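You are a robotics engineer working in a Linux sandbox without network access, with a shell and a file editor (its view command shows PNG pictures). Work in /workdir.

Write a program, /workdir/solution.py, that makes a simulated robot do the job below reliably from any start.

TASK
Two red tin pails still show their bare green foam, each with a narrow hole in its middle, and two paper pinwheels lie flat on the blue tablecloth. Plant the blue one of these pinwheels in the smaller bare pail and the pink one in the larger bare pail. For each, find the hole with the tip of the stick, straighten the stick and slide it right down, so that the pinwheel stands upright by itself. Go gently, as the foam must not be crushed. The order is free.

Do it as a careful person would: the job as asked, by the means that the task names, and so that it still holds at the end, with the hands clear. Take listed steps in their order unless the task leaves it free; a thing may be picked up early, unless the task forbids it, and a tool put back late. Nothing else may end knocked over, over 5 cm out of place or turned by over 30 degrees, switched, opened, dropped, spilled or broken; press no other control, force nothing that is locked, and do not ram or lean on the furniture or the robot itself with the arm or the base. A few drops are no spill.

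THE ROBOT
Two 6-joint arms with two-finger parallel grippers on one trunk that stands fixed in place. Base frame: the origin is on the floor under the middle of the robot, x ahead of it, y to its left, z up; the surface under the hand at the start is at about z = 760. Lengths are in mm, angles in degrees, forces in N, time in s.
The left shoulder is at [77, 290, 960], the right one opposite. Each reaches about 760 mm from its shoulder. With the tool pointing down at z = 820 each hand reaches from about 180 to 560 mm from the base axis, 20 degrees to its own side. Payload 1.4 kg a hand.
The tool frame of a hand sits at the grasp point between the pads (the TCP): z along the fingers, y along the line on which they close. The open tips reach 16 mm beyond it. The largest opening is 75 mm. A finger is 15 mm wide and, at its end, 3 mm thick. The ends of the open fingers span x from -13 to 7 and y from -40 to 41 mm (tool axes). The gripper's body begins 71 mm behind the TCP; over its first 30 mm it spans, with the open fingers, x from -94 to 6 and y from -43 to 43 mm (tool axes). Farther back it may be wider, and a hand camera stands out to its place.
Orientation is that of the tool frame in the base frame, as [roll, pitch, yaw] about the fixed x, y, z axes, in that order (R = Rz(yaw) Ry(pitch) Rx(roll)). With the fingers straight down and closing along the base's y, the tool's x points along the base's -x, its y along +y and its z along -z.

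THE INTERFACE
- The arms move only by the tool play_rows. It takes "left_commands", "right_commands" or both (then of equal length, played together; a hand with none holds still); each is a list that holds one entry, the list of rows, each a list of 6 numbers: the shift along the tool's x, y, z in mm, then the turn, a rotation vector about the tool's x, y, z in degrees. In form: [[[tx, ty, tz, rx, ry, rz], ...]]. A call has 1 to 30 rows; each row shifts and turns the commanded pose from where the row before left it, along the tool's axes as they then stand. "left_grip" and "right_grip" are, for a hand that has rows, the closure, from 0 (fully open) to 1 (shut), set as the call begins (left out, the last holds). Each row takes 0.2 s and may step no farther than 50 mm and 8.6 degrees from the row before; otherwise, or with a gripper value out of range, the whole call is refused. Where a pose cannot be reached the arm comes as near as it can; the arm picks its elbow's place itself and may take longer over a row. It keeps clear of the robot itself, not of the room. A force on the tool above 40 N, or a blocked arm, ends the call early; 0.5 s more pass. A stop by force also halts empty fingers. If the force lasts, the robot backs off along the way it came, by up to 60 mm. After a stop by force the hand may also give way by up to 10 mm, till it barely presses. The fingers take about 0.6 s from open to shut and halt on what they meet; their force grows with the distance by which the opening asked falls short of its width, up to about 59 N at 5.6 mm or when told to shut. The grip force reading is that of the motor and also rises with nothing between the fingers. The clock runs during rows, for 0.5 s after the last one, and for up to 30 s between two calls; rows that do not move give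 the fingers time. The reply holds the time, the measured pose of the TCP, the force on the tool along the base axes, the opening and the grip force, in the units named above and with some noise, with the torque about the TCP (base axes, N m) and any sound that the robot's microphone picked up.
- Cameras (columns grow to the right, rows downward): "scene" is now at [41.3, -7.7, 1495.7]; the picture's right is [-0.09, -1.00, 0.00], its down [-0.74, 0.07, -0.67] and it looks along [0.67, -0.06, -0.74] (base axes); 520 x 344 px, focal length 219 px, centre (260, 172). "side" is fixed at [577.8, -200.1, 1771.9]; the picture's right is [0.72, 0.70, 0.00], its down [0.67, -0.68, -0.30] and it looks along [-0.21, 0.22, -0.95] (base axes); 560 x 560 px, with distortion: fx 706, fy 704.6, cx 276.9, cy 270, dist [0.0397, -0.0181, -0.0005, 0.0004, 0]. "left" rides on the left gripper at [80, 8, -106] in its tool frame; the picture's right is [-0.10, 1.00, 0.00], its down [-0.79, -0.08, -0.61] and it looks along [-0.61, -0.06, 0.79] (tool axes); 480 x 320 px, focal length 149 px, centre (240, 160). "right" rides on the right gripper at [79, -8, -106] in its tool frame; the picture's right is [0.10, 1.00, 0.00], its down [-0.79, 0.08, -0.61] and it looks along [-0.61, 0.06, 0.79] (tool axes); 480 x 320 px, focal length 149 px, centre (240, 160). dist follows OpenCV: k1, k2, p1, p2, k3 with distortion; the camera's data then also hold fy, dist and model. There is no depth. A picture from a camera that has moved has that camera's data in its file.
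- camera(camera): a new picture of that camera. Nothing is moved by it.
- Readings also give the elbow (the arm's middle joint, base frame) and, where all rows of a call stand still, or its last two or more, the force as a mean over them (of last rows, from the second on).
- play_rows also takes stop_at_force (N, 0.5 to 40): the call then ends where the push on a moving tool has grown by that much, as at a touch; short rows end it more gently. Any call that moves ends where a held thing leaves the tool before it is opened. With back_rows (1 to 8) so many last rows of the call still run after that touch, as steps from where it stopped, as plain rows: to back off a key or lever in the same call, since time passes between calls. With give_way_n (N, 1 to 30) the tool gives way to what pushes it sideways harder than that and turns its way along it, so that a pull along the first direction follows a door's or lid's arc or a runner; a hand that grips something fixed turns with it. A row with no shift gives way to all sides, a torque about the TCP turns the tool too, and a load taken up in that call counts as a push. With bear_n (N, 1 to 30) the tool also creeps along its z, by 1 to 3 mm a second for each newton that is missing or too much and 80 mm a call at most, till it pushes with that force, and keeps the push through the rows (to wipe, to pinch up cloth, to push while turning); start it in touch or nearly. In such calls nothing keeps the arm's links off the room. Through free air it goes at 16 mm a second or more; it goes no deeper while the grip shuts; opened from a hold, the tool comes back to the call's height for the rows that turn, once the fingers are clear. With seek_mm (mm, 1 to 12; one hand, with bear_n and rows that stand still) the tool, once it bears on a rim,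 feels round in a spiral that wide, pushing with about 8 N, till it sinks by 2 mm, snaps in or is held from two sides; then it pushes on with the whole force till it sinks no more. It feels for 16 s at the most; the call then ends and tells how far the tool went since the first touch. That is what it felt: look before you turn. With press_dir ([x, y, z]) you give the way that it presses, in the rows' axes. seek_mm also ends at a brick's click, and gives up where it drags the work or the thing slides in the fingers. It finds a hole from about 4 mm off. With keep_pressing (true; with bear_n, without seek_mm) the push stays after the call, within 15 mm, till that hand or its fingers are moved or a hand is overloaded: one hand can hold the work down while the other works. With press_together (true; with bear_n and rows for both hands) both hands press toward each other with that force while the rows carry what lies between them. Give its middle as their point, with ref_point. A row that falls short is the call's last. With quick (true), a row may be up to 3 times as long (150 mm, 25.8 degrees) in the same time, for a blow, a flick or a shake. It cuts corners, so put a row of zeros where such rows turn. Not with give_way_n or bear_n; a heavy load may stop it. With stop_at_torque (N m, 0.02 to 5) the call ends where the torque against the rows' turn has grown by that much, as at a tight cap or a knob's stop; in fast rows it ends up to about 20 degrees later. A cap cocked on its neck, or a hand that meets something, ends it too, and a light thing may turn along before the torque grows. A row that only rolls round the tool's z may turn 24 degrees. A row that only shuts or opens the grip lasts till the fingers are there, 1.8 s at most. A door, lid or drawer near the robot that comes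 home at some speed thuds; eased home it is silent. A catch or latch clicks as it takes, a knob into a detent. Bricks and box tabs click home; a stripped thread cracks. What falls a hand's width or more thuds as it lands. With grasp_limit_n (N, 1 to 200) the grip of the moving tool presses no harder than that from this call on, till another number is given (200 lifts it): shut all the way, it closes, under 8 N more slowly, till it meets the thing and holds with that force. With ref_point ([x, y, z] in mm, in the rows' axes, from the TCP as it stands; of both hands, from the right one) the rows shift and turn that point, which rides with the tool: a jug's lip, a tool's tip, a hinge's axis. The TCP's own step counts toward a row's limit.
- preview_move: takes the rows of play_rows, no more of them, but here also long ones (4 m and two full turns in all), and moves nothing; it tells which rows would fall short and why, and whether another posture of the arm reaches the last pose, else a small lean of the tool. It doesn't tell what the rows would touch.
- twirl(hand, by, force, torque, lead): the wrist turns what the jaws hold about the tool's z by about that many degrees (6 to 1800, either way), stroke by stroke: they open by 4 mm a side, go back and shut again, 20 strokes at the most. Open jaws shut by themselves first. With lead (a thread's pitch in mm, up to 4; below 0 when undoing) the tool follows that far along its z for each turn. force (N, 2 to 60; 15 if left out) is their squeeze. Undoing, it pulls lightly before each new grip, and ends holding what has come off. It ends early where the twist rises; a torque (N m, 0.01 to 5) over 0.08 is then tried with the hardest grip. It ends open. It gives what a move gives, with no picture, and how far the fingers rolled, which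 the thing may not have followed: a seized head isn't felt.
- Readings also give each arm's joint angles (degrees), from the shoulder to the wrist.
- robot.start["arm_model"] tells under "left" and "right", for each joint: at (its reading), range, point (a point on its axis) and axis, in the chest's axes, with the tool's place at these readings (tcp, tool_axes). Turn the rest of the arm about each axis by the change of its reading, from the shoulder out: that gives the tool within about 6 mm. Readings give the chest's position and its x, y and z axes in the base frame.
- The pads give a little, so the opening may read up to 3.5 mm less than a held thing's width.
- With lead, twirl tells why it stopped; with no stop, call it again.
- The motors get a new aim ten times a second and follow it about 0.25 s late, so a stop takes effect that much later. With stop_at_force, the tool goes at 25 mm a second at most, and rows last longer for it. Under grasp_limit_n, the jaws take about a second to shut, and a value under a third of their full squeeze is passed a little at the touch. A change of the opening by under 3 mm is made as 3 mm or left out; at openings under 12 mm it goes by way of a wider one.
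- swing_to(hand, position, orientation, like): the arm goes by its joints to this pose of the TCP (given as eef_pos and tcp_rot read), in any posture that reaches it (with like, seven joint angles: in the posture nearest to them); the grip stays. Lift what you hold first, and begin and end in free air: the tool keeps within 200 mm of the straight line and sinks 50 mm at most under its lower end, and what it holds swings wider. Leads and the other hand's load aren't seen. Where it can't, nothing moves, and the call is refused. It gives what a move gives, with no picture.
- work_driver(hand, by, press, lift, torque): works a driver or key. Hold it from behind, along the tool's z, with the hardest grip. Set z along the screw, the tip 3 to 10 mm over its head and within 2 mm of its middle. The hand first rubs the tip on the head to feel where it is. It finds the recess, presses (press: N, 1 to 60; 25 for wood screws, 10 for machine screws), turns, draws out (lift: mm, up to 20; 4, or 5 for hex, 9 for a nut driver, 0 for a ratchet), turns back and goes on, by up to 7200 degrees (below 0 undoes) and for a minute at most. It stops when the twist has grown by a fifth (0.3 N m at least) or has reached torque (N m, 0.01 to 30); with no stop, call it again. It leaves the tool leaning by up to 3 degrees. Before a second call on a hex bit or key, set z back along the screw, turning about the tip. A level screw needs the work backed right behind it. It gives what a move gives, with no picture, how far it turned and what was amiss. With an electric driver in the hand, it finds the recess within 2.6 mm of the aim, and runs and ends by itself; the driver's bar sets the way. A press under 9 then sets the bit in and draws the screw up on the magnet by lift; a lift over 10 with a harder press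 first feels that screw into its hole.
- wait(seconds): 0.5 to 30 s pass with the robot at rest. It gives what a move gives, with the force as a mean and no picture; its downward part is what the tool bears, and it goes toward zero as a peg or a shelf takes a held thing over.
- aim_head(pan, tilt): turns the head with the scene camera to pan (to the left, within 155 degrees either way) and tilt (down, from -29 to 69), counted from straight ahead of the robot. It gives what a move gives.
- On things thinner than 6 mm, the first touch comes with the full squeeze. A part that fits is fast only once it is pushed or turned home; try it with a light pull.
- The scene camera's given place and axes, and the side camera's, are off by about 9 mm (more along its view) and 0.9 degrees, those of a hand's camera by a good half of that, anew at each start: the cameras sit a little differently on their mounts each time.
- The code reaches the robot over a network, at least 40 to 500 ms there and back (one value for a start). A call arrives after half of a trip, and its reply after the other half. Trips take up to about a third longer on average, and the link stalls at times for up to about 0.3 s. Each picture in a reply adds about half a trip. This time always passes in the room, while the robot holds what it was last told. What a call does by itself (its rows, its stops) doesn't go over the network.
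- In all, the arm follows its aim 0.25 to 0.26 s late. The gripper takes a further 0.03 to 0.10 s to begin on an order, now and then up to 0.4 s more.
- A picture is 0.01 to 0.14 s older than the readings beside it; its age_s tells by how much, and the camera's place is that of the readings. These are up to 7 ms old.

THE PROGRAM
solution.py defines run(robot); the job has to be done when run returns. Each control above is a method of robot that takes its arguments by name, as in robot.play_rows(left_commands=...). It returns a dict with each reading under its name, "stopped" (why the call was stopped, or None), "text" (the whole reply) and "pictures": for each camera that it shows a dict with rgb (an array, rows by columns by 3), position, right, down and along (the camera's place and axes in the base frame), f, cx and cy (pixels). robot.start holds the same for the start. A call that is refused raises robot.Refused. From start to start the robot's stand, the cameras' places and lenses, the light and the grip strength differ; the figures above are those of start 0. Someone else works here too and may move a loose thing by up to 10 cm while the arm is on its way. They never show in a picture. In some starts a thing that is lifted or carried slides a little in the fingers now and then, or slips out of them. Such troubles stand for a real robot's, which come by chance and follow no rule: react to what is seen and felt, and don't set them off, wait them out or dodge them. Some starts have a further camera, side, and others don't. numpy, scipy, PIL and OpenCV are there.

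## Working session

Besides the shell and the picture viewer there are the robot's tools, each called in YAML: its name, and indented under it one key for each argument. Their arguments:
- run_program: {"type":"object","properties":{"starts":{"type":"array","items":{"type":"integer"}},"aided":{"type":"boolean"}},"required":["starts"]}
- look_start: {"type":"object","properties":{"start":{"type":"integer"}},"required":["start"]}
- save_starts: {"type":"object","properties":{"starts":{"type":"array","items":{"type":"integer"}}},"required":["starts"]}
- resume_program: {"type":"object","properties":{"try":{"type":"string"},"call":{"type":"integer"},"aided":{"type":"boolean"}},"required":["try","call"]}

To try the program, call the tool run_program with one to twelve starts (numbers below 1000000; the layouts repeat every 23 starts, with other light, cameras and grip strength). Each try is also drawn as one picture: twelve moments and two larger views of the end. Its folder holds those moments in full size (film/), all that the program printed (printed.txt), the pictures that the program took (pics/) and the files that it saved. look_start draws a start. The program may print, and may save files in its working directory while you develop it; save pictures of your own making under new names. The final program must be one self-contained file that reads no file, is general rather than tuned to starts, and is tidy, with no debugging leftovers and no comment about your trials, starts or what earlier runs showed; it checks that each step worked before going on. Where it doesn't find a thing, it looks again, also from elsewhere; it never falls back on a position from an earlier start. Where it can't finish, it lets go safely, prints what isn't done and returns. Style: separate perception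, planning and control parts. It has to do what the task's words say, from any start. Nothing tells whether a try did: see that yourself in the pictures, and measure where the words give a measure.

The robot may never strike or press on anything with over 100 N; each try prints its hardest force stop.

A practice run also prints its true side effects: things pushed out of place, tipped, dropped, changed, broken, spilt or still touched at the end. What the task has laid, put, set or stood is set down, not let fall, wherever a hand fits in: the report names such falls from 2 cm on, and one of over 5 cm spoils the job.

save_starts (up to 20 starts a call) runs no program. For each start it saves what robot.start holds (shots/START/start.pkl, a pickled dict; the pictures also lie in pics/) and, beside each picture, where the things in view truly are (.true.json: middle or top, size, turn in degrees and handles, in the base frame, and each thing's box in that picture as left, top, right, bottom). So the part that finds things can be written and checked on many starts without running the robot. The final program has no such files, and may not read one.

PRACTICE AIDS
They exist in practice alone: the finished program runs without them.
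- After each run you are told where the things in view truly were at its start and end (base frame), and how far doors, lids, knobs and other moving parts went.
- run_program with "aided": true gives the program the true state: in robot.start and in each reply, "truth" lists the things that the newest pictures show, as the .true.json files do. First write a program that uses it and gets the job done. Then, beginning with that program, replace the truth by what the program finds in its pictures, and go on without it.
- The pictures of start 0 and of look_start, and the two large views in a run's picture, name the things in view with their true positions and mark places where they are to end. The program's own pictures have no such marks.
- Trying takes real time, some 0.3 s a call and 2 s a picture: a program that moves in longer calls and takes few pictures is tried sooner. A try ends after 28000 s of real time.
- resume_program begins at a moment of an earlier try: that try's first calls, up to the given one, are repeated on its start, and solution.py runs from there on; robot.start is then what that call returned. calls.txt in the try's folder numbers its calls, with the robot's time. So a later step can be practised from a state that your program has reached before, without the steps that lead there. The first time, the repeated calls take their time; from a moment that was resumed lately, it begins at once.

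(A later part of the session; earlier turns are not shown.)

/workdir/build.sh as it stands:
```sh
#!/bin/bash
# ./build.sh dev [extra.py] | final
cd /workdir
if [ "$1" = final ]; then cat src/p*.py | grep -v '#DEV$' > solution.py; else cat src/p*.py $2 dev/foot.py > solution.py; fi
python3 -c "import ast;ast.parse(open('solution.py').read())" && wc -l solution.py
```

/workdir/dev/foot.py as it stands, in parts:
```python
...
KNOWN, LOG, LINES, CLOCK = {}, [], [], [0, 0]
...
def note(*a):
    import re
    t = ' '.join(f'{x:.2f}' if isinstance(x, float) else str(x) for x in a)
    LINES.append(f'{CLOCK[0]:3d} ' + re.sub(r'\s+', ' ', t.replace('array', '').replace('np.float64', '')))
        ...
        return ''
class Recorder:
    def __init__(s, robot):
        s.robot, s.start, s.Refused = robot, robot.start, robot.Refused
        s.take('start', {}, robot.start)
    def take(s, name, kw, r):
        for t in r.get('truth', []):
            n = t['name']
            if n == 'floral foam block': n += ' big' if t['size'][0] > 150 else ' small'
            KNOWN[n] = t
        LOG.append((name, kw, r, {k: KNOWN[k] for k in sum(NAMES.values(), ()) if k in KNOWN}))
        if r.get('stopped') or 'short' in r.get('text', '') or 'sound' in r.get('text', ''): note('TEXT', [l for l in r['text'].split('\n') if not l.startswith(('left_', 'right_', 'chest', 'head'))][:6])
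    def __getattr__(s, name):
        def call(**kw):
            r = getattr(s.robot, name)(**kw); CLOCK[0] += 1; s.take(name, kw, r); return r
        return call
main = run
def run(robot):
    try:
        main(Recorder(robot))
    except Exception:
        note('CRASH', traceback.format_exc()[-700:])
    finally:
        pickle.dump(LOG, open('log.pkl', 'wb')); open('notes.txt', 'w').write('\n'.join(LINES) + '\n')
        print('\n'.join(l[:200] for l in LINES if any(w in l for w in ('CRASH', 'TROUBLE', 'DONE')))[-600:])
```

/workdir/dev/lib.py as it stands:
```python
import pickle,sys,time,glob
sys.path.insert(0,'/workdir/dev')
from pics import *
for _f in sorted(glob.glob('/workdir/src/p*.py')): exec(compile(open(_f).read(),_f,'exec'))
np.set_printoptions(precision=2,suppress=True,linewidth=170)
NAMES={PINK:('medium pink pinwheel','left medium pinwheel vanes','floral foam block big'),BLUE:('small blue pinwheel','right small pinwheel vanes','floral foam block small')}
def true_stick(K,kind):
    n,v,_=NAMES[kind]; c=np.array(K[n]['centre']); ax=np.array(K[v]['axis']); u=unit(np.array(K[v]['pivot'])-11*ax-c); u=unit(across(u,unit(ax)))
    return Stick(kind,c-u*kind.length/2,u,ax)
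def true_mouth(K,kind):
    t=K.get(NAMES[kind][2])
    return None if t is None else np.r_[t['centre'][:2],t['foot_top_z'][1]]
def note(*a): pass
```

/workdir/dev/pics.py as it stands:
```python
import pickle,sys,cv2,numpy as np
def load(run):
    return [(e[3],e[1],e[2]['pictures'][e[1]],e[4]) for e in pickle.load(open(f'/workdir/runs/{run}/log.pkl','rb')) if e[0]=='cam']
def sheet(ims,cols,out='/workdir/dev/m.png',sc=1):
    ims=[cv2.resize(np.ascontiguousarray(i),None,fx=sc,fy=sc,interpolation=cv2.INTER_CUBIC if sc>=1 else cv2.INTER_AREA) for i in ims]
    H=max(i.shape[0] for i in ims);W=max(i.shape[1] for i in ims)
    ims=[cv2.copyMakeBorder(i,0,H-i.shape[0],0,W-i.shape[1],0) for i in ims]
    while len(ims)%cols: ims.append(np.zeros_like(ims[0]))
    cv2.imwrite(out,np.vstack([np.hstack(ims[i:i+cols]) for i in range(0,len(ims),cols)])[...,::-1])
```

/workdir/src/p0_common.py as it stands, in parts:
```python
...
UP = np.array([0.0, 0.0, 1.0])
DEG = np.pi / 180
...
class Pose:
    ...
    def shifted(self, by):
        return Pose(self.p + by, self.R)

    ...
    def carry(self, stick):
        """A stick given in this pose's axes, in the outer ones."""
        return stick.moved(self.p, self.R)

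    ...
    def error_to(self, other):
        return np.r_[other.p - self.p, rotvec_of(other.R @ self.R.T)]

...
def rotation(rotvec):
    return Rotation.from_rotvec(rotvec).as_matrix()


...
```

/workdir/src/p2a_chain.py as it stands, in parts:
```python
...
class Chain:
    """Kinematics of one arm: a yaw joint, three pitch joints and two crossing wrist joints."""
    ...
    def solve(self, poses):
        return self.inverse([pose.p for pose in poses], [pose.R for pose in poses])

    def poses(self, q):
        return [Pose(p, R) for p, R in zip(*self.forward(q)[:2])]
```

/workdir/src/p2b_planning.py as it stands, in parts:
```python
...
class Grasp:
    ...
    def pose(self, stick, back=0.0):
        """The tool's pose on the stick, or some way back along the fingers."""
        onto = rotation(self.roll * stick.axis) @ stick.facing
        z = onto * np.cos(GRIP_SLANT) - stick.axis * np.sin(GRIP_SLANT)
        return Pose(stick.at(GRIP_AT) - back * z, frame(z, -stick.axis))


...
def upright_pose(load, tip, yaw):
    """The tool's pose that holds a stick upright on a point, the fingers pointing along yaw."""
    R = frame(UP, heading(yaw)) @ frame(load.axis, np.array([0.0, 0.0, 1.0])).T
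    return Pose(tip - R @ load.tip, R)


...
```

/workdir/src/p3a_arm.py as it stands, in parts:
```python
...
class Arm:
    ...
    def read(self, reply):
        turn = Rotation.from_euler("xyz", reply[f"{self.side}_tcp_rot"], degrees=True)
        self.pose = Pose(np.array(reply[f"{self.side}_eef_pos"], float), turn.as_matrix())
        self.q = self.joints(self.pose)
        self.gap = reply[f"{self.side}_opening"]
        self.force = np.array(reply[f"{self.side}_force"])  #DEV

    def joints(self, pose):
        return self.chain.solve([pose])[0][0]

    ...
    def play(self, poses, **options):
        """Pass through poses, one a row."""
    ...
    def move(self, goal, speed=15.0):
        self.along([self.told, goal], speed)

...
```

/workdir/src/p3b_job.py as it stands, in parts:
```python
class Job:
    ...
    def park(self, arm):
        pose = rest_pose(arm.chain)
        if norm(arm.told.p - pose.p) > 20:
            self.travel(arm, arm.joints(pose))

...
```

run_program:
  starts: [3]
  aided: true

```text
start 3: the program ran to its end; ended at 133 s after 91 calls; force stops 0; side effects: pinwheel c is still touched; picture: runs/011_start3/film.png
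truly, at the start (base frame, mm): small blue pinwheel middle [382.0, -240.0, 793.0], turned 5.0 degrees; medium pink pinwheel middle [435.0, 251.0, 797.0], turned -172.0 degrees; floral foam block middle [530.0, 90.0, 818.0], turned -88.0 degrees; medium tin pail middle [530.0, 90.0, 831.0], turned -90.0 degrees; floral foam block middle [550.0, -175.0, 810.0], turned -90.0 degrees; small tin pail middle [550.0, -175.0, 823.0], turned -90.0 degrees; right small pinwheel vanes middle [393.0, -372.0, 790.0], turned to 7.3 degrees (shut 0.0, open 360.0); left medium pail handle middle [578.0, 90.0, 828.0], turned to -0.0 degrees (shut 0.0, open 276.0); right small pail handle middle [591.0, -175.0, 827.0], turned to -0.0 degrees (shut 0.0, open 266.0); left medium pinwheel vanes middle [415.0, 392.0, 793.0], turned to 9.2 degrees (shut 0.0, open 360.0)
truly, at the end (base frame, mm): small blue pinwheel middle [382.0, -240.0, 793.0], turned 5.0 degrees; medium pink pinwheel middle [535.0, 90.0, 1018.0], turned 37.0 degrees; floral foam block middle [530.0, 89.0, 818.0], turned -88.0 degrees; medium tin pail middle [530.0, 90.0, 831.0], turned -90.0 degrees; left medium pail handle middle [578.0, 90.0, 828.0], turned to -0.0 degrees (shut 0.0, open 276.0); left medium pinwheel vanes middle [557.0, 69.0, 1158.0], turned to 6.4 degrees (shut 0.0, open 360.0); floral foam block middle [550.0, -175.0, 810.0], turned -90.0 degrees; small tin pail middle [550.0, -175.0, 823.0], turned -90.0 degrees; right small pail handle middle [591.0, -175.0, 827.0], turned to -0.0 degrees (shut 0.0, open 266.0); striped menu card middle [694.0, 356.0, 802.0], turned -55.0 degrees; wrapped lifebuoy biscuit middle [853.0, 256.0, 831.0], turned -54.0 degrees; wrapped sailboat biscuit middle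 [786.0, 353.0, 831.0], turned -54.0 degrees; wrapped whale biscuit middle [855.0, 257.0, 813.0], turned -56.0 degrees; wrapped lifebuoy biscuit middle [787.0, 353.0, 813.0], turned -53.0 degrees; marshmallow pop middle [923.0, 16.0, 868.0], turned -91.0 degrees; marshmallow pop middle [923.0, -8.0, 873.0], turned -90.0 degrees
truly, parts that move: right small pinwheel vanes turns from 0 (shut) to 360 (open) degrees: 7.3 at the start, 7.3 to 7.3 on the way, 7.3 at the end; left medium pail handle turns from 0 (shut) to 276 (open) degrees: -0 at the start, -0 to -0 on the way, -0 at the end; right small pail handle turns from 0 (shut) to 266 (open) degrees: -0 at the start, -0 to -0 on the way, -0 at the end; left medium pinwheel vanes turns from 0 (shut) to 360 (open) degrees: 9.2 at the start, 5.7 to 9.2 on the way, 6.4 at the end
```

```bash
cd /workdir; cut -c1-200 $(ls -d runs/* | tail -1)/notes.txt | sed 's/ \[\[.*//' | tail -n +3
```

```text
  7 stick [ 24.86 -30.96 0. ] 1.22
  8 settle left [ 4.62 -0.26 3.08] [ 0.26 -0.66 0.31]
  9 settle left [-1.98 0.14 -0.92] [-0.35 0.29 -0.17]
 10 stick [-5.2 5.25 0. ] 0.90
 11 settle left [-0.19 0.19 0.1 ] [0.06 0.11 0.35]
 12 stick [0.36 3.11 0. ] 0.93
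 13 settle left [ 2.27 0.77 -1.18] [ 0.15 -0.28 0.01]
 14 settle left [-0.43 -1.63 0.72] [-0.15 -0.08 -0.35]
 15 feel left [439.2 195.8 792.1] [0.46 0.76 0.91] 4.19 [-2.9 0.8 2.3]
 16 feel left [440.5 195. 789.1] [0.12 0.42 1.03] 3.33 [-3.2 1. 1.9]
 17 feel left [441. 194.5 787.1] [ 0.58 -0.22 0.14] 2.10 [-1.5 0.1 1.4]
 18 feel left [441.6 193.9 786.2] [ 0.93 -0.76 -1.85] 1.19 [-6.2 1.2 4. ]
 19 feel left [441.6 193.8 786. ] [ 1.89 -1.8 -4.53] 0.21 [-5. 2.5 6.6]
 20 settle left [1.5 1.4 3.1] [-0.01 -0.38 0.01]
 21 settle left [-0.8 0.4 -2.1] [-0. -0. -0.1]
 22 settle left [-4.7 0.1 -2.7] [ 0.02 1.05 -0.11]
 23 settle left [-0.9 0.4 -0.2] [-0.1 0.19 0.34]
 24 stick [0.07 0.49 0. ] 0.95
 25 shut 6.70 [-0.55 1.05 6.76]
 26 load [87.19 5.05 52.7 ] [-0.85 -0.05 -0.52] 6.70
 28 load [87.31 0.87 52.74] [-0.86 -0.01 -0.52] 6.70
 30 load [92.92 1.11 42.05] [-0.91 -0.01 -0.41] 6.70
 33 load [92.89 0.87 42.13] [-0.91 -0.01 -0.41] 6.70
 34 foam [25.8 4.99 -0.24] Planting(yaw=(-1.2217304763960306), watch=([ 1.2 , 0.77, 1.38, 1.19, 2.36, -1.13]), cost=(38.17668975555685))
 38 sight [-77.49 139.1 79.82] [-0.58 -2.6 ] read [454.28 229.52 955.4 ] T [-79.2 154. 88.2] [ 3.4 -11.1] m[530. 90. 872.] 0
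 39 settle left [ 2.2 -1.99 4.39] [ 0.02 -1.03 -0.32]
 40 settle left [1.6 1.11 3.39] [-0.02 -0.74 0.14]
 41 settle left [-0.8 -1.39 0.29] [-0.08 0.06 -0.01]
 42 sight [-17.08 56.55 47.54] [-0.25 0.14] read [512.16 148.33 923.29] T [-20.1 72.3 55.1] [ 3.7 -8.6] m[530. 90. 872.] 0
 43 settle left [-3.82 0.62 -3.23] [0.06 0.9 0.12]
 44 settle left [-0.12 0.92 2.37] [-0.03 -0.09 0.15]
 45 settle left [ 2.28 -0.58 1.67] [-0.16 -0.95 0.11]
 46 settle left [ 1.18 0.62 -3.13] [ 0.18 0.4 -0.08]
 47 settle left [-0.72 0.02 -2.53] [ 0.2 0.83 -0.1 ]
 48 settle left [0.68 0.12 2.07] [-0.09 -0.2 0.04]
 49 settle left [ 0.38 0.42 -0.83] [-0.03 -0.31 -0.09]
 51 two [-4.72 15.73 8.7 ] True True [(0.98), (0.8)] [521.13 73.74 863.92]
 51 sight [-10.87 34.18 29.41] [ 4.81 -9.66] read [517.65 124.36 904.86] T [-10.2 32. 28.1] [ 4.5 -8.1] m[530. 90. 872.] 0
 52 settle left [-0.46 -1.06 -1.2 ] [-0.09 -0.24 -0.02]
 53 settle left [-0.16 0.44 1.8 ] [-0.19 -0.04 -0.1 ]
 54 settle left [ 0.14 0.34 -0.7 ] [0.27 0.14 0.1 ]
 55 settle left [-0.26 1.24 -0.8 ] [0.1 0.26 0.02]
 56 settle left [-0.16 0.54 -0.2 ] [0.09 0.07 0.1 ]
 57 settle left [ 1.54 -0.16 1.4 ] [-0.16 -0.32 0.08]
 58 settle left [-0.96 -0.06 -1.5 ] [0.1 0.5 0.04]
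 59 settle left [-0.36 -0.36 -0.1 ] [ 0.11 0.01 -0. ]
 61 two [ 1.82 -0.5 -0.21] False True [(0.95), (0.99)] [521.69 73.54 864.59]
 61 sight [ 3.63 -3.25 13.51] [-2.28 0.76] read [530.71 89.84 887.32] T [ 3.5 -4.7 13.1] [-0.6 1.7] m[530. 90. 872.] 0
 62 settle left [0.75 1.29 1.27] [ 0.11 -0.15 -0. ]
 63 settle left [-0.15 0.79 -1.33] [ 0.04 -0.23 0.09]
 64 settle left [-1.35 0.19 -1.73] [-0.1 0.54 0.08]
 65 settle left [-0.85 -0.41 -1.03] [0.06 0.28 0.04]
 66 settle left [2.85 0.09 4.07] [-0.05 -0.8 0.04]
 67 settle left [-1.45 -0.81 -0.83] [ 0.15 0.7 -0.12]
 68 settle left [-1.45 0.29 -2.83] [-0. 0.38 0.06]
 69 settle left [-0.65 -0.31 -1.33] [-0.03 0.05 0.03]
 71 two [-0.03 0.69 0.21] True True [(0.95), (0.97)] [521.91 73.59 865.13]
 71 sight [0.06 0.45 8.6 ] [-0.25 -0.11] read [527.79 94.14 883.33] T [ 0.6 -1.4 8.1] [1.6 1.3] m[530. 90. 872.] 0
 72 settle left [ 0.66 -0.27 0.49] [-0.16 -0.22 0.06]
 73 settle left [1.16 0.63 0.69] [-0.18 -0.36 0.04]
 74 settle left [-0.14 1.23 1.19] [ 0.18 -0.01 -0.05]
 75 settle left [-0.54 0.03 0.69] [ 0.12 0.09 -0.13]
 76 settle left [-0.24 0.23 -0.31] [ 0.15 0.22 -0.12]
 77 settle left [ 2.36 -0.77 3.79] [-0.36 -0.63 0.23]
 78 settle left [ 0.46 0.03 -0.21] [-0.05 -0.02 0.27]
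 79 settle left [-1.34 -0.37 -1.61] [ 0.27 0.39 -0.21]
 81 two [ 0.93 -2.43 -0.18] True True [(0.93), (0.99)] [521.94 73.03 864.85]
 81 sight [ 2.54 -2.79 6.06] [-0.95 1.96] read [530.66 91.17 881.21] T [ 3.5 -4.7 5.2] [0.9 2.8] m[530. 90. 872.] 0
 82 settle left [ 0.04 -0.45 -0.04] [0.16 0.04 0.03]
 84 two [ 0.16 -0.19 -0.12] True False [(0.95), (0.97)] [521.82 73.44 864.73]
 84 sight [0.78 2.3 2.82] [-0.18 0.27] read [528.31 93.95 878.08] T [0.4 1.7 2.1] [2.1 0.9] m[530. 90. 872.] 0
 85 down 0 [-0.72 -0.15 -0.19] T [ 0.5 -0.4 0.1] [1.7 0.5] m[530. 90. 872.] 0
 86 down 2 [-0.32 1.55 -2.09] T [-1. 0.3 -1.9] [2.2 0.3] m[530. 90. 872.] 0
 87 down 4 [ 0.08 -0.35 -1.39] T [ 0. -1.8 -1.9] [1.8 0.7] m[530. 90. 872.] 0
 88 down 6 [ 0.28 1.35 -4.69] T [-0.6 -1.3 -4.9] [2.1 0.9] m[530. 89. 872.] 0
 89 down 10 [-0.62 -0.75 -8.69] T [-0.6 -1.3 -8.9] [2.1 0.9] m[530. 89. 872.] 0
 91 two [ 0.58 -0.29 8.82] False False [(0.8), (0.89)] [521.47 72.32 864.33]
 91 sight [0.39 0.43 0.94] [-0.72 0.64] read [527.8 90.85 875.38] T [-0.6 -1.3 -8.9] [2.1 0.9] m[530. 89. 872.] 0
```

```bash
cd /workdir/dev; cat > logs.py <<'E'
from lib import *
def getlog(run): return pickle.load(open(f'/workdir/runs/{run}/log.pkl','rb'))
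def rpose(r,side): return Pose(np.array(r[side+'_eef_pos'],float),Rotation.from_euler('xyz',r[side+'_tcp_rot'],degrees=True).as_matrix())
def track(L,side,start=None):
    start=start or L[0][2]; C=Chain(start,side); told=rpose(L[0][2],side); out=[]
    for i,(n,kw,r,K) in enumerate(L):
        if n=='play_rows' and side+'_commands' in kw:
            for row in kw[side+'_commands'][0]:
                told=Pose(told.p+told.R@row[:3],told.R@rotation(np.array(row[3:])*DEG))
            p=rpose(r,side)
            if r['stopped']: told=p
            out.append((i,C.solve([told])[0][0]/DEG,C.solve([p])[0][0]/DEG,len(kw[side+'_commands'][0])))
    return out
E
python3 - <<'E'
from logs import *
L=getlog('011_start3'); T=track(L,'left')
np.set_printoptions(formatter={'float':lambda x:f'{x:5.2f}'})
for a,b in zip(T,T[1:]):
    if 44<=b[0]<=89: print(b[0],b[3],'dcmd',b[1]-a[1],'dq',b[2]-a[2],'lag',b[1]-b[2])
E
```

```text
44 2 dcmd [ 0.01 -1.36  0.87  0.94  0.04  0.21] dq [ 0.09 -0.05  0.95 -0.02  0.02  0.13] lag [ 0.17 -1.07  0.38  0.29  0.24  0.35]
45 2 dcmd [-0.21 -0.31 -0.61  0.23  0.00  0.08] dq [-0.15 -0.16 -0.36  1.50 -0.07 -0.13] lag [ 0.11 -1.22  0.14 -0.97  0.31  0.57]
46 1 dcmd [ 0.19 -0.12  0.53 -0.99  0.02  0.24] dq [ 0.13 -0.77  0.79 -1.86  0.13  0.56] lag [ 0.18 -0.58 -0.12 -0.10  0.20  0.25]
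47 2 dcmd [-0.15  1.46 -0.24 -0.30  0.00 -0.58] dq [-0.10  0.21  0.01 -0.53 -0.03 -0.14] lag [ 0.13  0.68 -0.38  0.13  0.23 -0.19]
48 1 dcmd [ 0.06  0.44 -0.54  1.13  0.00 -0.21] dq [ 0.05  0.51 -0.28  1.06  0.03 -0.28] lag [ 0.14  0.60 -0.64  0.19  0.20 -0.12]
49 3 dcmd [-0.05 -1.26 -0.23  0.04 -0.50  0.44] dq [ 0.04 -0.09 -0.51  0.47  0.07  0.27] lag [ 0.06 -0.56 -0.36 -0.24 -0.37  0.05]
52 8 dcmd [ 0.54  1.98 14.15 -32.60 -4.58 14.09] dq [ 0.32  0.77 13.45 -31.81 -4.64 13.89] lag [ 0.28  0.65  0.35 -1.04 -0.31  0.25]
53 1 dcmd [ 0.14  0.04  0.48 -0.94  0.60  0.20] dq [ 0.24  0.18  0.54 -0.93  0.34  0.04] lag [ 0.17  0.51  0.29 -1.05 -0.06  0.41]
54 3 dcmd [-0.25 -1.21 -0.71 -0.01 -0.51  0.19] dq [-0.12 -0.14  0.12 -0.68 -0.47  0.52] lag [ 0.04 -0.56 -0.55 -0.38 -0.11  0.08]
55 1 dcmd [ 0.14  0.01 -0.21  0.81  0.25 -0.56] dq [ 0.16 -0.00 -0.11  0.14  0.30 -0.15] lag [ 0.02 -0.54 -0.64  0.29 -0.15 -0.34]
56 1 dcmd [-0.13  0.01 -0.07  0.55 -0.04 -0.21] dq [-0.11  0.08 -0.12  0.34 -0.18 -0.13] lag [ 0.00 -0.61 -0.59  0.50 -0.02 -0.42]
57 2 dcmd [-0.04 -0.03  0.94  0.18 -0.05 -0.08] dq [-0.02 -0.19  0.23  0.67  0.08 -0.33] lag [-0.02 -0.44  0.12 -0.00 -0.15 -0.17]
58 2 dcmd [-0.02  1.06 -0.88 -1.55  0.01  0.50] dq [-0.06  0.11 -0.23 -0.94 -0.08  0.24] lag [ 0.02  0.51 -0.54 -0.61 -0.06  0.09]
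59 2 dcmd [ 0.04  0.01  0.71  1.05 -0.00  0.01] dq [-0.04  0.07  0.04  0.23 -0.02  0.15] lag [ 0.10  0.46  0.12  0.21 -0.04 -0.05]
62 2 dcmd [-0.26  0.83 -2.33  4.05  0.01 -1.02] dq [-0.03  0.83 -1.34  3.48  0.10 -0.54] lag [-0.14  0.46 -0.87  0.79 -0.13 -0.54]
63 2 dcmd [-0.19 -0.96 -0.33  0.57  0.03 -0.38] dq [-0.09 -0.03 -0.76  1.11 -0.14 -0.27] lag [-0.24 -0.47 -0.44  0.26  0.03 -0.65]
64 1 dcmd [-0.07 -0.03  0.99 -1.40  0.01 -0.11] dq [-0.05 -0.01  0.09 -0.41  0.08 -0.47] lag [-0.26 -0.49  0.47 -0.73 -0.04 -0.28]
65 1 dcmd [-0.02 -0.02  0.38 -0.12  0.01  0.74] dq [-0.10  0.02  0.20 -0.23 -0.15  0.29] lag [-0.18 -0.52  0.64 -0.62  0.12  0.17]
66 1 dcmd [ 0.39 -0.06  0.14  0.99 -0.04  0.07] dq [ 0.13 -0.03  0.76  0.17  0.10  0.20] lag [ 0.08 -0.56  0.02  0.19 -0.01  0.04]
67 2 dcmd [-0.31  0.01 -1.08 -0.88  0.01 -0.45] dq [-0.17  0.00 -0.37 -1.11 -0.00 -0.04] lag [-0.06 -0.55 -0.69  0.43 -0.00 -0.37]
68 1 dcmd [ 0.26 -0.02 -0.25  0.82  0.01 -0.09] dq [ 0.14 -0.03 -0.77  1.34  0.01 -0.22] lag [ 0.07 -0.54 -0.16 -0.09 -0.01 -0.23]
69 3 dcmd [-0.14  1.01  0.71  0.23  0.01  0.41] dq [-0.06  0.01  0.18  0.13 -0.04  0.01] lag [-0.01  0.46  0.37  0.00  0.03  0.17]
72 1 dcmd [ 0.01  0.48  0.20 -0.71 -0.07  0.29] dq [-0.01  0.44  0.11 -0.06 -0.07 -0.02] lag [ 0.01  0.51  0.47 -0.64  0.03  0.47]
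73 1 dcmd [ 0.01  0.04  0.09 -0.64  0.01  0.31] dq [ 0.13 -0.04  0.05  0.02  0.13  0.13] lag [-0.12  0.59  0.51 -1.30 -0.10  0.66]
74 1 dcmd [-0.01  0.11  0.04 -0.66 -0.01  0.15] dq [ 0.01  0.27  0.30 -1.52 -0.06  0.64] lag [-0.14  0.43  0.25 -0.45 -0.05  0.17]
75 2 dcmd [-0.16 -1.16 -0.67  1.24 -0.08 -0.89] dq [-0.14 -0.08 -0.06  0.21 -0.01 -0.19] lag [-0.17 -0.65 -0.36  0.58 -0.11 -0.53]
76 1 dcmd [ 0.01 -0.11 -0.23  0.70 -0.10 -0.30] dq [ 0.03 -0.16  0.09 -0.09  0.01  0.03] lag [-0.19 -0.60 -0.68  1.37 -0.22 -0.86]
77 2 dcmd [-0.00  1.08 -0.32  0.79 -0.11 -0.36] dq [-0.07  0.11 -0.15  1.85 -0.19 -1.04] lag [-0.12  0.37 -0.86  0.32 -0.14 -0.18]
78 3 dcmd [ 0.23 -1.03 -0.15 -1.85  0.24  1.06] dq [ 0.02 -0.04 -0.35 -0.57 -0.12  0.37] lag [ 0.09 -0.61 -0.65 -0.96  0.22  0.51]
79 2 dcmd [ 0.02 -0.02  1.10 -0.52  0.26  0.34] dq [-0.06 -0.05  0.35 -1.49  0.25  0.84] lag [ 0.17 -0.58  0.10  0.00  0.23  0.02]
82 2 dcmd [ 0.46  0.01 -2.42  5.49  1.24 -2.86] dq [ 0.34 -0.00 -1.53  4.86  1.05 -2.53] lag [ 0.29 -0.57 -0.79  0.64  0.42 -0.32]
85 14 dcmd [ 0.42  1.18  0.98 -0.76  0.48  0.01] dq [ 0.48  0.09  0.29 -0.08  0.52 -0.44] lag [ 0.24  0.52 -0.10 -0.04  0.39  0.12]
86 4 dcmd [-0.42  0.18  0.23 -0.41  0.01  0.34] dq [-0.18  0.07  0.37 -0.51  0.17  0.38] lag [ 0.00  0.64 -0.24  0.06  0.22  0.09]
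87 6 dcmd [ 0.42  0.18 -0.67 -0.41 -0.56  0.00] dq [ 0.17  0.16 -0.16 -0.35 -0.18 -0.01] lag [ 0.24  0.66 -0.74 -0.00 -0.17  0.10]
88 8 dcmd [-0.42  0.19  1.12 -0.41  0.01  0.00] dq [-0.21  0.23  0.48 -0.71  0.04  0.39] lag [ 0.03  0.62 -0.10  0.30 -0.21 -0.29]
89 5 dcmd [ 0.42  0.38  0.44 -0.82 -0.01 -0.34] dq [ 0.27  0.38  0.29 -0.46  0.03 -0.25] lag [ 0.18  0.61  0.04 -0.06 -0.25 -0.38]
```

```bash
cd /workdir; python3 - <<'E'
s=open('dev/foot.py').read()
s=s.replace('''        s.robot, s.start, s.Refused = robot, robot.start, robot.Refused
        s.take('start', {}, robot.start)''','''        s.robot, s.start, s.Refused, s.old = robot, robot.start, robot.Refused, []
        if 'REPLAY' in globals():
            s.old = pickle.load(open(f'/workdir/runs/{REPLAY[0]}/log.pkl', 'rb'))[:REPLAY[1] + 1]
            s.start = s.old.pop(0)[2]
        s.armed = 'experiment' in globals()
        s.take('start', {}, s.start)''')
s=s.replace('''            r = getattr(s.robot, name)(**kw); CLOCK''','''            if s.old:
                old = s.old.pop(0); assert old[0] == name, (old[0], name); r = old[2]
                if not s.old: LINES.clear()
            elif s.armed:
                s.armed = False; raise Hook()
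            else: r = getattr(s.robot, name)(**kw)
            CLOCK''')
s=s.replace('class Recorder:','''class Hook(BaseException): pass
JOBS = []
_init = Job.__init__
def _keep(self, robot): JOBS.append(self); _init(self, robot)
Job.__init__ = _keep
class Recorder:''')
s=s.replace('''        main(Recorder(robot))
''','''        try: main(Recorder(robot))
        except Hook: experiment(JOBS[-1])
''')
open('dev/foot.py','w').write(s)
E
cat > dev/x1.py <<'E'

REPLAY=('011_start3',38)
def experiment(job):
    A=job.arms['left']; C=A.chain
    np.set_printoptions(formatter={'float':lambda x:f'{x:5.2f}'})
    def go(dq,rows=1,tag=''):
        q0=A.q; t=A.joints(A.told)
        A.play(C.poses(t+np.outer(np.arange(1,rows+1)/rows,dq)*DEG))
        note(tag,'dq',(A.q-q0)/DEG,'lag',(A.joints(A.told)-A.q)/DEG)
    for k in range(3): go(np.zeros(6),2,'still')
    e=np.eye(6)
    for j,st,n in((3,0.25,14),(2,0.15,14)):
        for sg in(-1,1):
            for k in range(n): go(e[j]*st*sg,1,f'j{j+1} {sg}')
    for k in range(3): go(np.zeros(6),2,'still')
E
./build.sh dev dev/x1.py
```

```text
1233 solution.py
```

resume_program:
  try: "011_start3"
  call: 38
  aided: true

```text
start 3: the program ran to its end; ended at 135 s after 62 calls; force stops 0; side effects: pinwheel c is still touched; picture: runs/012_start3/film.png
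truly, at the start (base frame, mm): small blue pinwheel middle [382.0, -240.0, 793.0], turned 5.0 degrees; medium pink pinwheel middle [435.0, 251.0, 797.0], turned -172.0 degrees; floral foam block middle [530.0, 90.0, 818.0], turned -88.0 degrees; medium tin pail middle [530.0, 90.0, 831.0], turned -90.0 degrees; floral foam block middle [550.0, -175.0, 810.0], turned -90.0 degrees; small tin pail middle [550.0, -175.0, 823.0], turned -90.0 degrees; right small pinwheel vanes middle [393.0, -372.0, 790.0], turned to 7.3 degrees (shut 0.0, open 360.0); left medium pail handle middle [578.0, 90.0, 828.0], turned to -0.0 degrees (shut 0.0, open 276.0); right small pail handle middle [591.0, -175.0, 827.0], turned to -0.0 degrees (shut 0.0, open 266.0); left medium pinwheel vanes middle [415.0, 392.0, 793.0], turned to 9.2 degrees (shut 0.0, open 360.0)
truly, at the end (base frame, mm): small blue pinwheel middle [382.0, -240.0, 793.0], turned 5.0 degrees; medium pink pinwheel middle [465.0, 215.0, 1109.0], turned 36.0 degrees; floral foam block middle [530.0, 90.0, 818.0], turned -88.0 degrees; medium tin pail middle [530.0, 90.0, 831.0], turned -90.0 degrees; left medium pinwheel vanes middle [491.0, 166.0, 1240.0], turned to 6.4 degrees (shut 0.0, open 360.0); left medium pail handle middle [578.0, 90.0, 828.0], turned to -0.0 degrees (shut 0.0, open 276.0); floral foam block middle [550.0, -175.0, 810.0], turned -90.0 degrees; small tin pail middle [550.0, -175.0, 823.0], turned -90.0 degrees; right small pail handle middle [591.0, -175.0, 827.0], turned to -0.0 degrees (shut 0.0, open 266.0); striped menu card middle [694.0, 356.0, 802.0], turned -55.0 degrees; right small pinwheel vanes middle [393.0, -372.0, 790.0], turned to 7.3 degrees (shut 0.0, open 360.0);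 wrapped sailboat biscuit middle [786.0, 353.0, 831.0], turned -54.0 degrees; wrapped lifebuoy biscuit middle [787.0, 353.0, 813.0], turned -53.0 degrees; long woven basket middle [752.0, 402.0, 797.0], turned -55.0 degrees; wrapped sailboat biscuit middle [785.0, 353.0, 795.0], turned -56.0 degrees; wrapped whale biscuit middle [647.0, 547.0, 813.0], turned -54.0 degrees
truly, parts that move: right small pinwheel vanes turns from 0 (shut) to 360 (open) degrees: 7.3 at the start, 7.3 to 7.3 on the way, 7.3 at the end; left medium pail handle turns from 0 (shut) to 276 (open) degrees: -0 at the start, -0 to -0 on the way, -0 at the end; right small pail handle turns from 0 (shut) to 266 (open) degrees: -0 at the start, -0 to -0 on the way, -0 at the end; left medium pinwheel vanes turns from 0 (shut) to 360 (open) degrees: 9.2 at the start, 5.7 to 9.2 on the way, 6.4 at the end
```

```bash
cd /workdir; cut -c1-200 $(ls -d runs/* | tail -1)/notes.txt | tail -n +2
```

```text
 39 still dq [-0.08 0.03 -0.10 -0.09 -0.07 0.06] lag [ 0.09 0.50 -0.77 0.22 -0.38 -0.03]
 40 still dq [ 0.00 0.00 0.00 0.00 0.00 0.00] lag [ 0.10 0.50 -0.75 0.19 -0.37 -0.01]
 41 still dq [-0.03 0.01 -0.01 0.02 0.00 -0.10] lag [ 0.13 0.49 -0.73 0.15 -0.37 0.11]
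 42 j4 -1 dq [-0.01 0.13 -0.17 0.06 -0.01 0.01] lag [ 0.14 0.36 -0.55 -0.19 -0.36 0.11]
 43 j4 -1 dq [ 0.03 0.32 -0.54 0.11 0.03 -0.01] lag [ 0.12 0.04 0.01 -0.58 -0.38 0.14]
 44 j4 -1 dq [ 0.04 -0.05 0.14 -0.63 0.02 0.05] lag [ 0.09 0.09 -0.11 -0.22 -0.40 0.10]
 45 j4 -1 dq [-0.03 -0.03 0.16 -0.50 -0.03 0.02] lag [ 0.13 0.13 -0.26 -0.01 -0.36 0.10]
 46 j4 -1 dq [ 0.04 0.00 0.02 -0.07 0.01 0.14] lag [ 0.09 0.13 -0.27 -0.22 -0.37 -0.03]
 47 j4 -1 dq [-0.00 -0.00 -0.04 -0.27 0.07 -0.00] lag [ 0.10 0.13 -0.22 -0.22 -0.44 -0.01]
 48 j4 -1 dq [-0.03 0.11 -0.05 0.12 -0.17 -0.54] lag [ 0.14 0.02 -0.15 -0.62 -0.27 0.55]
 49 j4 -1 dq [ 0.05 -0.05 -0.01 -0.87 0.08 0.52] lag [ 0.10 0.07 -0.12 -0.03 -0.35 0.04]
 50 j4 -1 dq [ 0.00 -0.04 0.12 -0.18 -0.09 0.10] lag [ 0.10 0.12 -0.23 -0.13 -0.25 -0.04]
 51 j4 -1 dq [ 0.09 0.12 -0.18 0.02 0.00 -0.09] lag [ 0.02 0.00 -0.03 -0.43 -0.25 0.07]
 52 j4 -1 dq [-0.03 0.04 -0.06 0.07 -0.01 -0.06] lag [ 0.06 -0.04 0.04 -0.78 -0.24 0.14]
 53 j4 -1 dq [ 0.05 -0.01 -0.04 -0.62 0.13 0.25] lag [ 0.01 -0.03 0.09 -0.43 -0.36 -0.10]
 54 j4 -1 dq [-0.02 -0.14 -0.04 -0.07 0.04 0.05] lag [ 0.04 0.11 0.14 -0.64 -0.40 -0.14]
 55 j4 -1 dq [ 0.00 0.03 -0.09 -0.10 -0.09 0.03] lag [ 0.04 0.09 0.24 -0.82 -0.30 -0.15]
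 56 j4 1 dq [-0.02 -0.01 -0.01 0.02 -0.01 -0.05] lag [ 0.07 0.10 0.27 -0.62 -0.30 -0.09]
 57 j4 1 dq [ 0.08 0.01 -0.05 -0.16 0.04 0.09] lag [-0.00 0.09 0.33 -0.24 -0.33 -0.16]
 58 j4 1 dq [-0.02 -0.02 0.06 -0.06 0.04 0.30] lag [ 0.02 0.12 0.28 0.04 -0.36 -0.44]
 59 j4 1 dq [-0.01 0.10 -0.15 0.24 -0.05 -0.21] lag [ 0.04 0.02 0.44 0.03 -0.31 -0.21]
 60 j4 1 dq [-0.12 0.07 0.22 0.59 -0.06 -0.48] lag [ 0.16 -0.05 0.24 -0.34 -0.24 0.28]
 61 j4 1 dq [-0.02 0.01 -0.04 0.06 -0.01 -0.03] lag [ 0.18 -0.06 0.29 -0.18 -0.23 0.33]
 62 j4 1 dq [ 0.05 0.02 -0.05 0.08 0.01 0.26] lag [ 0.14 -0.09 0.35 -0.04 -0.24 0.08]
 63 j4 1 dq [ 0.00 0.00 0.00 0.00 0.00 0.00] lag [ 0.15 -0.08 0.37 0.18 -0.24 0.10]
 64 j4 1 dq [-0.02 0.06 -0.08 0.13 -0.02 0.05] lag [ 0.18 -0.15 0.46 0.27 -0.22 0.07]
 65 j4 1 dq [ 0.07 0.30 -0.19 1.43 0.02 -0.53] lag [ 0.12 -0.44 0.66 -0.94 -0.23 0.61]
 66 j4 1 dq [-0.02 -0.12 0.16 -0.15 0.03 0.21] lag [ 0.15 -0.32 0.51 -0.57 -0.25 0.41]
 67 j4 1 dq [ 0.08 -0.01 0.04 -0.37 -0.03 0.55] lag [ 0.08 -0.31 0.49 0.03 -0.22 -0.12]
 68 j4 1 dq [ 0.04 0.18 -0.30 1.37 0.04 -0.52] lag [ 0.05 -0.49 0.80 -1.13 -0.25 0.41]
 69 j4 1 dq [-0.01 -0.13 0.13 -0.19 0.04 0.16] lag [ 0.07 -0.36 0.68 -0.72 -0.29 0.27]
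 70 j3 -1 dq [-0.08 0.08 -0.07 0.33 -0.08 -0.34] lag [ 0.16 -0.44 0.61 -1.08 -0.21 0.63]
 71 j3 -1 dq [ 0.01 -0.12 0.15 -0.24 0.05 0.19] lag [ 0.15 -0.31 0.33 -0.87 -0.25 0.45]
 72 j3 -1 dq [-0.09 0.11 -0.25 0.17 -0.12 -0.16] lag [ 0.25 -0.42 0.44 -1.07 -0.14 0.62]
 73 j3 -1 dq [ 0.08 0.01 -0.11 -0.03 0.03 0.19] lag [ 0.18 -0.43 0.42 -1.07 -0.16 0.44]
 74 j3 -1 dq [ 0.08 -0.04 0.01 -0.56 0.03 0.19] lag [ 0.11 -0.39 0.27 -0.54 -0.19 0.27]
 75 j3 -1 dq [ 0.00 0.00 0.00 0.00 0.00 0.00] lag [ 0.11 -0.39 0.13 -0.57 -0.18 0.29]
 76 j3 -1 dq [-0.06 0.07 -0.09 0.14 -0.02 -0.12] lag [ 0.18 -0.45 0.09 -0.73 -0.16 0.42]
 77 j3 -1 dq [-0.02 0.06 -0.64 0.18 -0.02 0.02] lag [ 0.21 -0.51 0.59 -0.94 -0.13 0.42]
 78 j3 -1 dq [ 0.06 -0.08 0.03 -0.18 -0.06 0.15] lag [ 0.16 -0.42 0.43 -0.79 -0.07 0.29]
 79 j3 -1 dq [-0.02 -0.02 -0.03 -0.15 0.04 0.08] lag [ 0.19 -0.41 0.32 -0.67 -0.11 0.22]
 80 j3 -1 dq [-0.02 -0.10 0.06 -0.45 0.00 0.35] lag [ 0.22 -0.30 0.12 -0.25 -0.11 -0.11]
 81 j3 -1 dq [ 0.01 0.01 0.02 -0.03 0.00 0.05] lag [ 0.21 -0.31 -0.03 -0.25 -0.11 -0.15]
 82 j3 -1 dq [ 0.02 0.17 -0.51 0.10 0.04 -0.23] lag [ 0.20 -0.47 0.34 -0.38 -0.15 0.09]
 83 j3 -1 dq [ 0.00 0.00 0.00 0.00 0.00 0.00] lag [ 0.21 -0.47 0.21 -0.40 -0.14 0.10]
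 84 j3 1 dq [ 0.06 -0.13 0.22 -0.32 -0.06 0.20] lag [ 0.15 -0.34 0.15 -0.11 -0.08 -0.08]
 85 j3 1 dq [-0.04 0.03 -0.03 0.05 -0.02 -0.11] lag [ 0.20 -0.37 0.34 -0.19 -0.06 0.05]
 86 j3 1 dq [ 0.01 0.06 -0.11 1.11 -0.01 -0.78] lag [ 0.20 -0.43 0.61 -1.32 -0.05 0.84]
 87 j3 1 dq [ 0.04 -0.15 0.21 -0.34 0.06 0.26] lag [ 0.17 -0.28 0.56 -1.01 -0.11 0.60]
 88 j3 1 dq [-0.03 0.09 -0.14 0.12 -0.01 -0.03] lag [ 0.21 -0.36 0.86 -1.16 -0.09 0.65]
 89 j3 1 dq [-0.08 0.08 0.01 0.06 -0.04 -0.13] lag [ 0.29 -0.44 1.01 -1.25 -0.05 0.79]
 90 j3 1 dq [-0.00 -0.06 0.21 -0.32 0.04 0.19] lag [ 0.30 -0.38 0.97 -0.96 -0.09 0.61]
 91 j3 1 dq [-0.03 0.07 0.13 0.08 -0.06 -0.22] lag [ 0.34 -0.45 1.00 -1.06 -0.02 0.85]
 92 j3 1 dq [-0.00 -0.05 0.07 -0.13 0.03 0.30] lag [ 0.35 -0.39 1.09 -0.97 -0.05 0.56]
 93 j3 1 dq [-0.01 0.05 0.16 0.20 0.02 -0.15] lag [ 0.37 -0.44 1.10 -1.19 -0.07 0.73]
 94 j3 1 dq [ 0.06 -0.07 0.58 -0.44 -0.02 0.38] lag [ 0.31 -0.37 0.68 -0.78 -0.05 0.37]
 95 j3 1 dq [-0.03 0.05 0.20 0.07 -0.08 -0.14] lag [ 0.35 -0.42 0.65 -0.88 0.03 0.52]
 96 j3 1 dq [ 0.12 0.03 0.08 -0.13 0.11 0.32] lag [ 0.24 -0.44 0.73 -0.78 -0.07 0.22]
 97 j3 1 dq [ 0.04 -0.16 0.70 -0.37 0.05 0.24] lag [ 0.20 -0.28 0.19 -0.44 -0.12 -0.01]
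 98 still dq [-0.02 -0.01 -0.02 0.06 -0.01 -0.04] lag [ 0.23 -0.26 0.22 -0.53 -0.11 0.04]
 99 still dq [ 0.00 0.02 -0.03 0.00 0.00 0.00] lag [ 0.24 -0.28 0.26 -0.56 -0.11 0.05]
100 still dq [ 0.01 0.01 -0.00 -0.05 0.02 -0.04] lag [ 0.23 -0.29 0.27 -0.53 -0.12 0.10]
```

```bash
cd /workdir/dev; python3 - <<'E'
from logs import *
L=getlog('012_start3'); T=track(L,'left'); C=Chain(L[0][2],'left')
np.set_printoptions(formatter={'float':lambda x:f'{x:6.2f}'})
b0=[b for b in T if b[0]==41][0]; p0=rpose(L[41][2],'left')
for b in T:
    if 41<=b[0]<=70:
        r=L[b[0]][2]; q=np.array(r['left_joint angles'])[C.moving]; p=rpose(r,'left'); t=C.poses(b[1]*DEG)[0]
        e=p.error_to(t)
        print(b[0],'told4 %.2f'%b[1][3],'q',q,'err',e[:3],e[3:]/DEG,r['clock'])
E
```

```text
41 told4 56.84 q [ -8.80  11.60  88.30  56.70  27.10 -63.50] err [  1.96  -1.36   1.36] [ -0.36  -0.04  -0.23] 85.9
42 told4 56.56 q [ -8.80  11.80  88.10  56.80  27.10 -63.50] err [  2.25  -1.38   1.53] [ -0.30  -0.33  -0.24] 86.8
43 told4 56.28 q [ -8.80  12.00  87.70  56.80  27.10 -63.50] err [  1.35  -1.41   1.02] [ -0.31  -0.46  -0.22] 87.6
44 told4 56.01 q [ -8.80  12.00  87.70  56.30  27.10 -63.50] err [  0.74  -1.33   1.00] [ -0.36  -0.20  -0.21] 88.4
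45 told4 55.73 q [ -8.80  12.00  87.80  55.90  27.10 -63.50] err [  0.54  -1.56   1.29] [ -0.34  -0.11  -0.24] 89.2
46 told4 55.45 q [ -8.70  12.10  87.80  55.90  27.10 -63.40] err [  1.33  -1.19   1.58] [ -0.27  -0.43  -0.26] 90.0
47 told4 55.17 q [ -8.80  12.10  87.80  55.50  27.10 -63.40] err [  1.12  -1.41   1.38] [ -0.34  -0.36  -0.29] 90.8
48 told4 54.89 q [ -8.80  12.10  87.70  55.60  27.00 -63.90] err [  1.61  -1.34   1.78] [ -0.30  -0.30  -0.03] 91.7
49 told4 54.61 q [ -8.70  12.10  87.80  54.70  27.00 -63.40] err [  0.20  -1.37   0.88] [ -0.31  -0.09  -0.23] 92.5
50 told4 54.33 q [ -8.70  12.10  87.80  54.70  27.00 -63.40] err [  0.99  -1.09   1.09] [ -0.18  -0.31  -0.23] 93.3
51 told4 54.05 q [ -8.60  12.10  87.80  54.40  27.10 -63.20] err [  1.18  -0.52   1.10] [ -0.18  -0.44  -0.11] 94.1
52 told4 53.77 q [ -8.60  12.10  87.80  54.40  27.10 -63.20] err [  1.87  -0.65   1.31] [ -0.14  -0.68  -0.11] 94.9
53 told4 53.49 q [ -8.60  12.10  87.80  53.90  27.10 -63.20] err [  0.85  -0.68   0.83] [ -0.23  -0.50  -0.21] 95.7
54 told4 53.22 q [ -8.60  12.10  87.50  54.00  27.10 -63.20] err [  1.54  -0.81  -0.05] [ -0.25  -0.55  -0.27] 96.5
55 told4 52.94 q [ -8.70  12.10  87.40  54.00  27.10 -63.20] err [  1.82  -0.64  -0.42] [ -0.14  -0.65  -0.24] 97.3
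56 told4 53.16 q [ -8.70  12.10  87.40  54.00  27.10 -63.20] err [  1.12  -0.89  -0.87] [ -0.19  -0.36  -0.23] 98.2
57 told4 53.38 q [ -8.60  12.10  87.40  53.70  27.10 -63.10] err [ -0.09  -0.64  -1.52] [ -0.26   0.00  -0.21] 99.0
58 told4 53.60 q [ -8.60  12.10  87.40  53.80  27.00 -62.90] err [ -0.60  -0.90  -1.66] [ -0.24   0.01  -0.36] 99.8
59 told4 53.82 q [ -8.60  12.10  87.40  53.70  27.00 -62.90] err [ -1.32  -1.05  -2.00] [ -0.27   0.26  -0.26] 100.6
60 told4 54.04 q [ -8.70  12.30  87.50  54.50  27.00 -63.50] err [ -0.23  -1.71  -0.14] [ -0.28   0.05  -0.15] 101.4
61 told4 54.27 q [ -8.70  12.30  87.60  54.50  27.00 -63.50] err [ -0.95  -1.96  -0.58] [ -0.32   0.29  -0.15] 102.2
62 told4 54.49 q [ -8.70  12.20  87.60  54.50  27.00 -63.10] err [ -1.36  -1.72  -0.91] [ -0.28   0.27  -0.21] 103.0
63 told4 54.71 q [ -8.70  12.20  87.60  54.50  27.00 -63.10] err [ -2.08  -1.87  -1.24] [ -0.31   0.51  -0.21] 103.8
64 told4 54.93 q [ -8.70  12.20  87.60  54.50  27.00 -63.00] err [ -2.70  -2.13  -1.46] [ -0.30   0.60  -0.25] 104.7
65 told4 55.15 q [ -8.70  12.50  87.40  56.00  27.00 -63.60] err [ -0.42  -1.48   0.62] [ -0.29  -0.22   0.03] 105.5
66 told4 55.37 q [ -8.70  12.50  87.30  56.10  27.00 -63.60] err [ -0.84  -1.74   0.30] [ -0.30  -0.05  -0.08] 106.3
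67 told4 55.59 q [ -8.60  12.50  87.40  55.70  27.00 -63.00] err [ -2.06  -1.29  -0.32] [ -0.19   0.07  -0.22] 107.1
68 told4 55.81 q [ -8.50  12.60  87.20  56.80  27.00 -63.30] err [ -0.09  -0.95   0.37] [ -0.24  -0.48   0.02] 108.1
69 told4 56.03 q [ -8.60  12.60  87.20  56.80  27.00 -63.30] err [ -0.71  -1.20  -0.14] [ -0.29  -0.20  -0.07] 108.9
70 told4 56.00 q [ -8.60  12.60  87.20  57.10  27.00 -63.60] err [  0.13  -1.58   0.90] [ -0.25  -0.39   0.02] 109.7
```

```bash
cd /workdir; cat > dev/x1.py <<'E'

REPLAY=('011_start3',38)
def experiment(job):
    A=job.arms['left']; C=A.chain
    np.set_printoptions(formatter={'float':lambda x:f'{x:5.2f}'})
    job.park(job.arms['right'])
    rng=np.random.default_rng(0)
    def err():
        return A.pose.carry(A.load).tip-A.told.carry(A.load).tip
    for yaw in(-70,-40):
        P=upright_pose(A.load,np.array([530,90,930.]),yaw*DEG); A.move(P.shifted(20*UP)); note('yaw',yaw,A.q/DEG)
        E=[]
        for k in range(14): A.play([P.shifted((18-1.5*k)*UP)]); E.append(err())
        note('steps',np.array(E).T)
        for off,sp in(([0,0,14],3),([0,0,14],7),([4,7,14],3),([4,7,14],7)):
            E=[]
            for k in range(7):
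                G=P.shifted(rng.uniform(-1,1,3)*[1,1,4])
                A.move(G.shifted(np.array(off,float)),8); A.move(G,sp); E.append(err())
            note(off,sp,np.mean(E,0),np.std(E,0),np.array(E)[:,0],np.array(E)[:,1])
E
./build.sh dev dev/x1.py
```

```text
1238 solution.py
```

resume_program:
  try: "011_start3"
  call: 38

```text
start 3: the program ran to its end; ended at 287 s after 144 calls; force stops 0; side effects: pinwheel c is still touched; picture: runs/013_start3/film.png
truly, at the start (base frame, mm): small blue pinwheel middle [382.0, -240.0, 793.0], turned 5.0 degrees; medium pink pinwheel middle [435.0, 251.0, 797.0], turned -172.0 degrees; floral foam block middle [530.0, 90.0, 818.0], turned -88.0 degrees; medium tin pail middle [530.0, 90.0, 831.0], turned -90.0 degrees; floral foam block middle [550.0, -175.0, 810.0], turned -90.0 degrees; small tin pail middle [550.0, -175.0, 823.0], turned -90.0 degrees; right small pinwheel vanes middle [393.0, -372.0, 790.0], turned to 7.3 degrees (shut 0.0, open 360.0); left medium pail handle middle [578.0, 90.0, 828.0], turned to -0.0 degrees (shut 0.0, open 276.0); right small pail handle middle [591.0, -175.0, 827.0], turned to -0.0 degrees (shut 0.0, open 266.0); left medium pinwheel vanes middle [415.0, 392.0, 793.0], turned to 9.2 degrees (shut 0.0, open 360.0)
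truly, at the end (base frame, mm): small blue pinwheel middle [382.0, -240.0, 793.0], turned 5.0 degrees; medium pink pinwheel middle [538.0, 82.0, 1093.0], turned 66.0 degrees; left medium pinwheel vanes middle [579.0, 54.0, 1227.0], turned to 6.4 degrees (shut 0.0, open 360.0); floral foam block middle [530.0, 90.0, 818.0], turned -88.0 degrees; left medium pail handle middle [578.0, 90.0, 828.0], turned to -0.0 degrees (shut 0.0, open 276.0); medium tin pail middle [530.0, 90.0, 831.0], turned -90.0 degrees; right small pinwheel vanes middle [393.0, -372.0, 790.0], turned to 7.3 degrees (shut 0.0, open 360.0); right small pail handle middle [591.0, -175.0, 827.0], turned to -0.0 degrees (shut 0.0, open 266.0); floral foam block middle [550.0, -175.0, 810.0], turned -90.0 degrees; small tin pail middle [550.0, -175.0, 823.0], turned -90.0 degrees; striped menu card middle [694.0, 356.0, 802.0], turned -55.0 degrees; marshmallow pop middle [923.0, 16.0, 868.0], turned -91.0 degrees; marshmallow pop middle [923.0, -8.0, 873.0], turned -90.0 degrees; wrapped lifebuoy biscuit middle [853.0, 256.0, 831.0], turned -54.0 degrees; wrapped sailboat biscuit middle [786.0, 353.0, 831.0], turned -54.0 degrees; marshmallow pop middle [923.0, -31.0, 874.0], turned -90.0 degrees
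truly, parts that move: right small pinwheel vanes turns from 0 (shut) to 360 (open) degrees: 7.3 at the start, 7.3 to 7.3 on the way, 7.3 at the end; left medium pail handle turns from 0 (shut) to 276 (open) degrees: -0 at the start, -0 to -0 on the way, -0 at the end; right small pail handle turns from 0 (shut) to 266 (open) degrees: -0 at the start, -0 to -0 on the way, -0 at the end; left medium pinwheel vanes turns from 0 (shut) to 360 (open) degrees: 9.2 at the start, 6.4 to 9.2 on the way, 6.4 at the end
```

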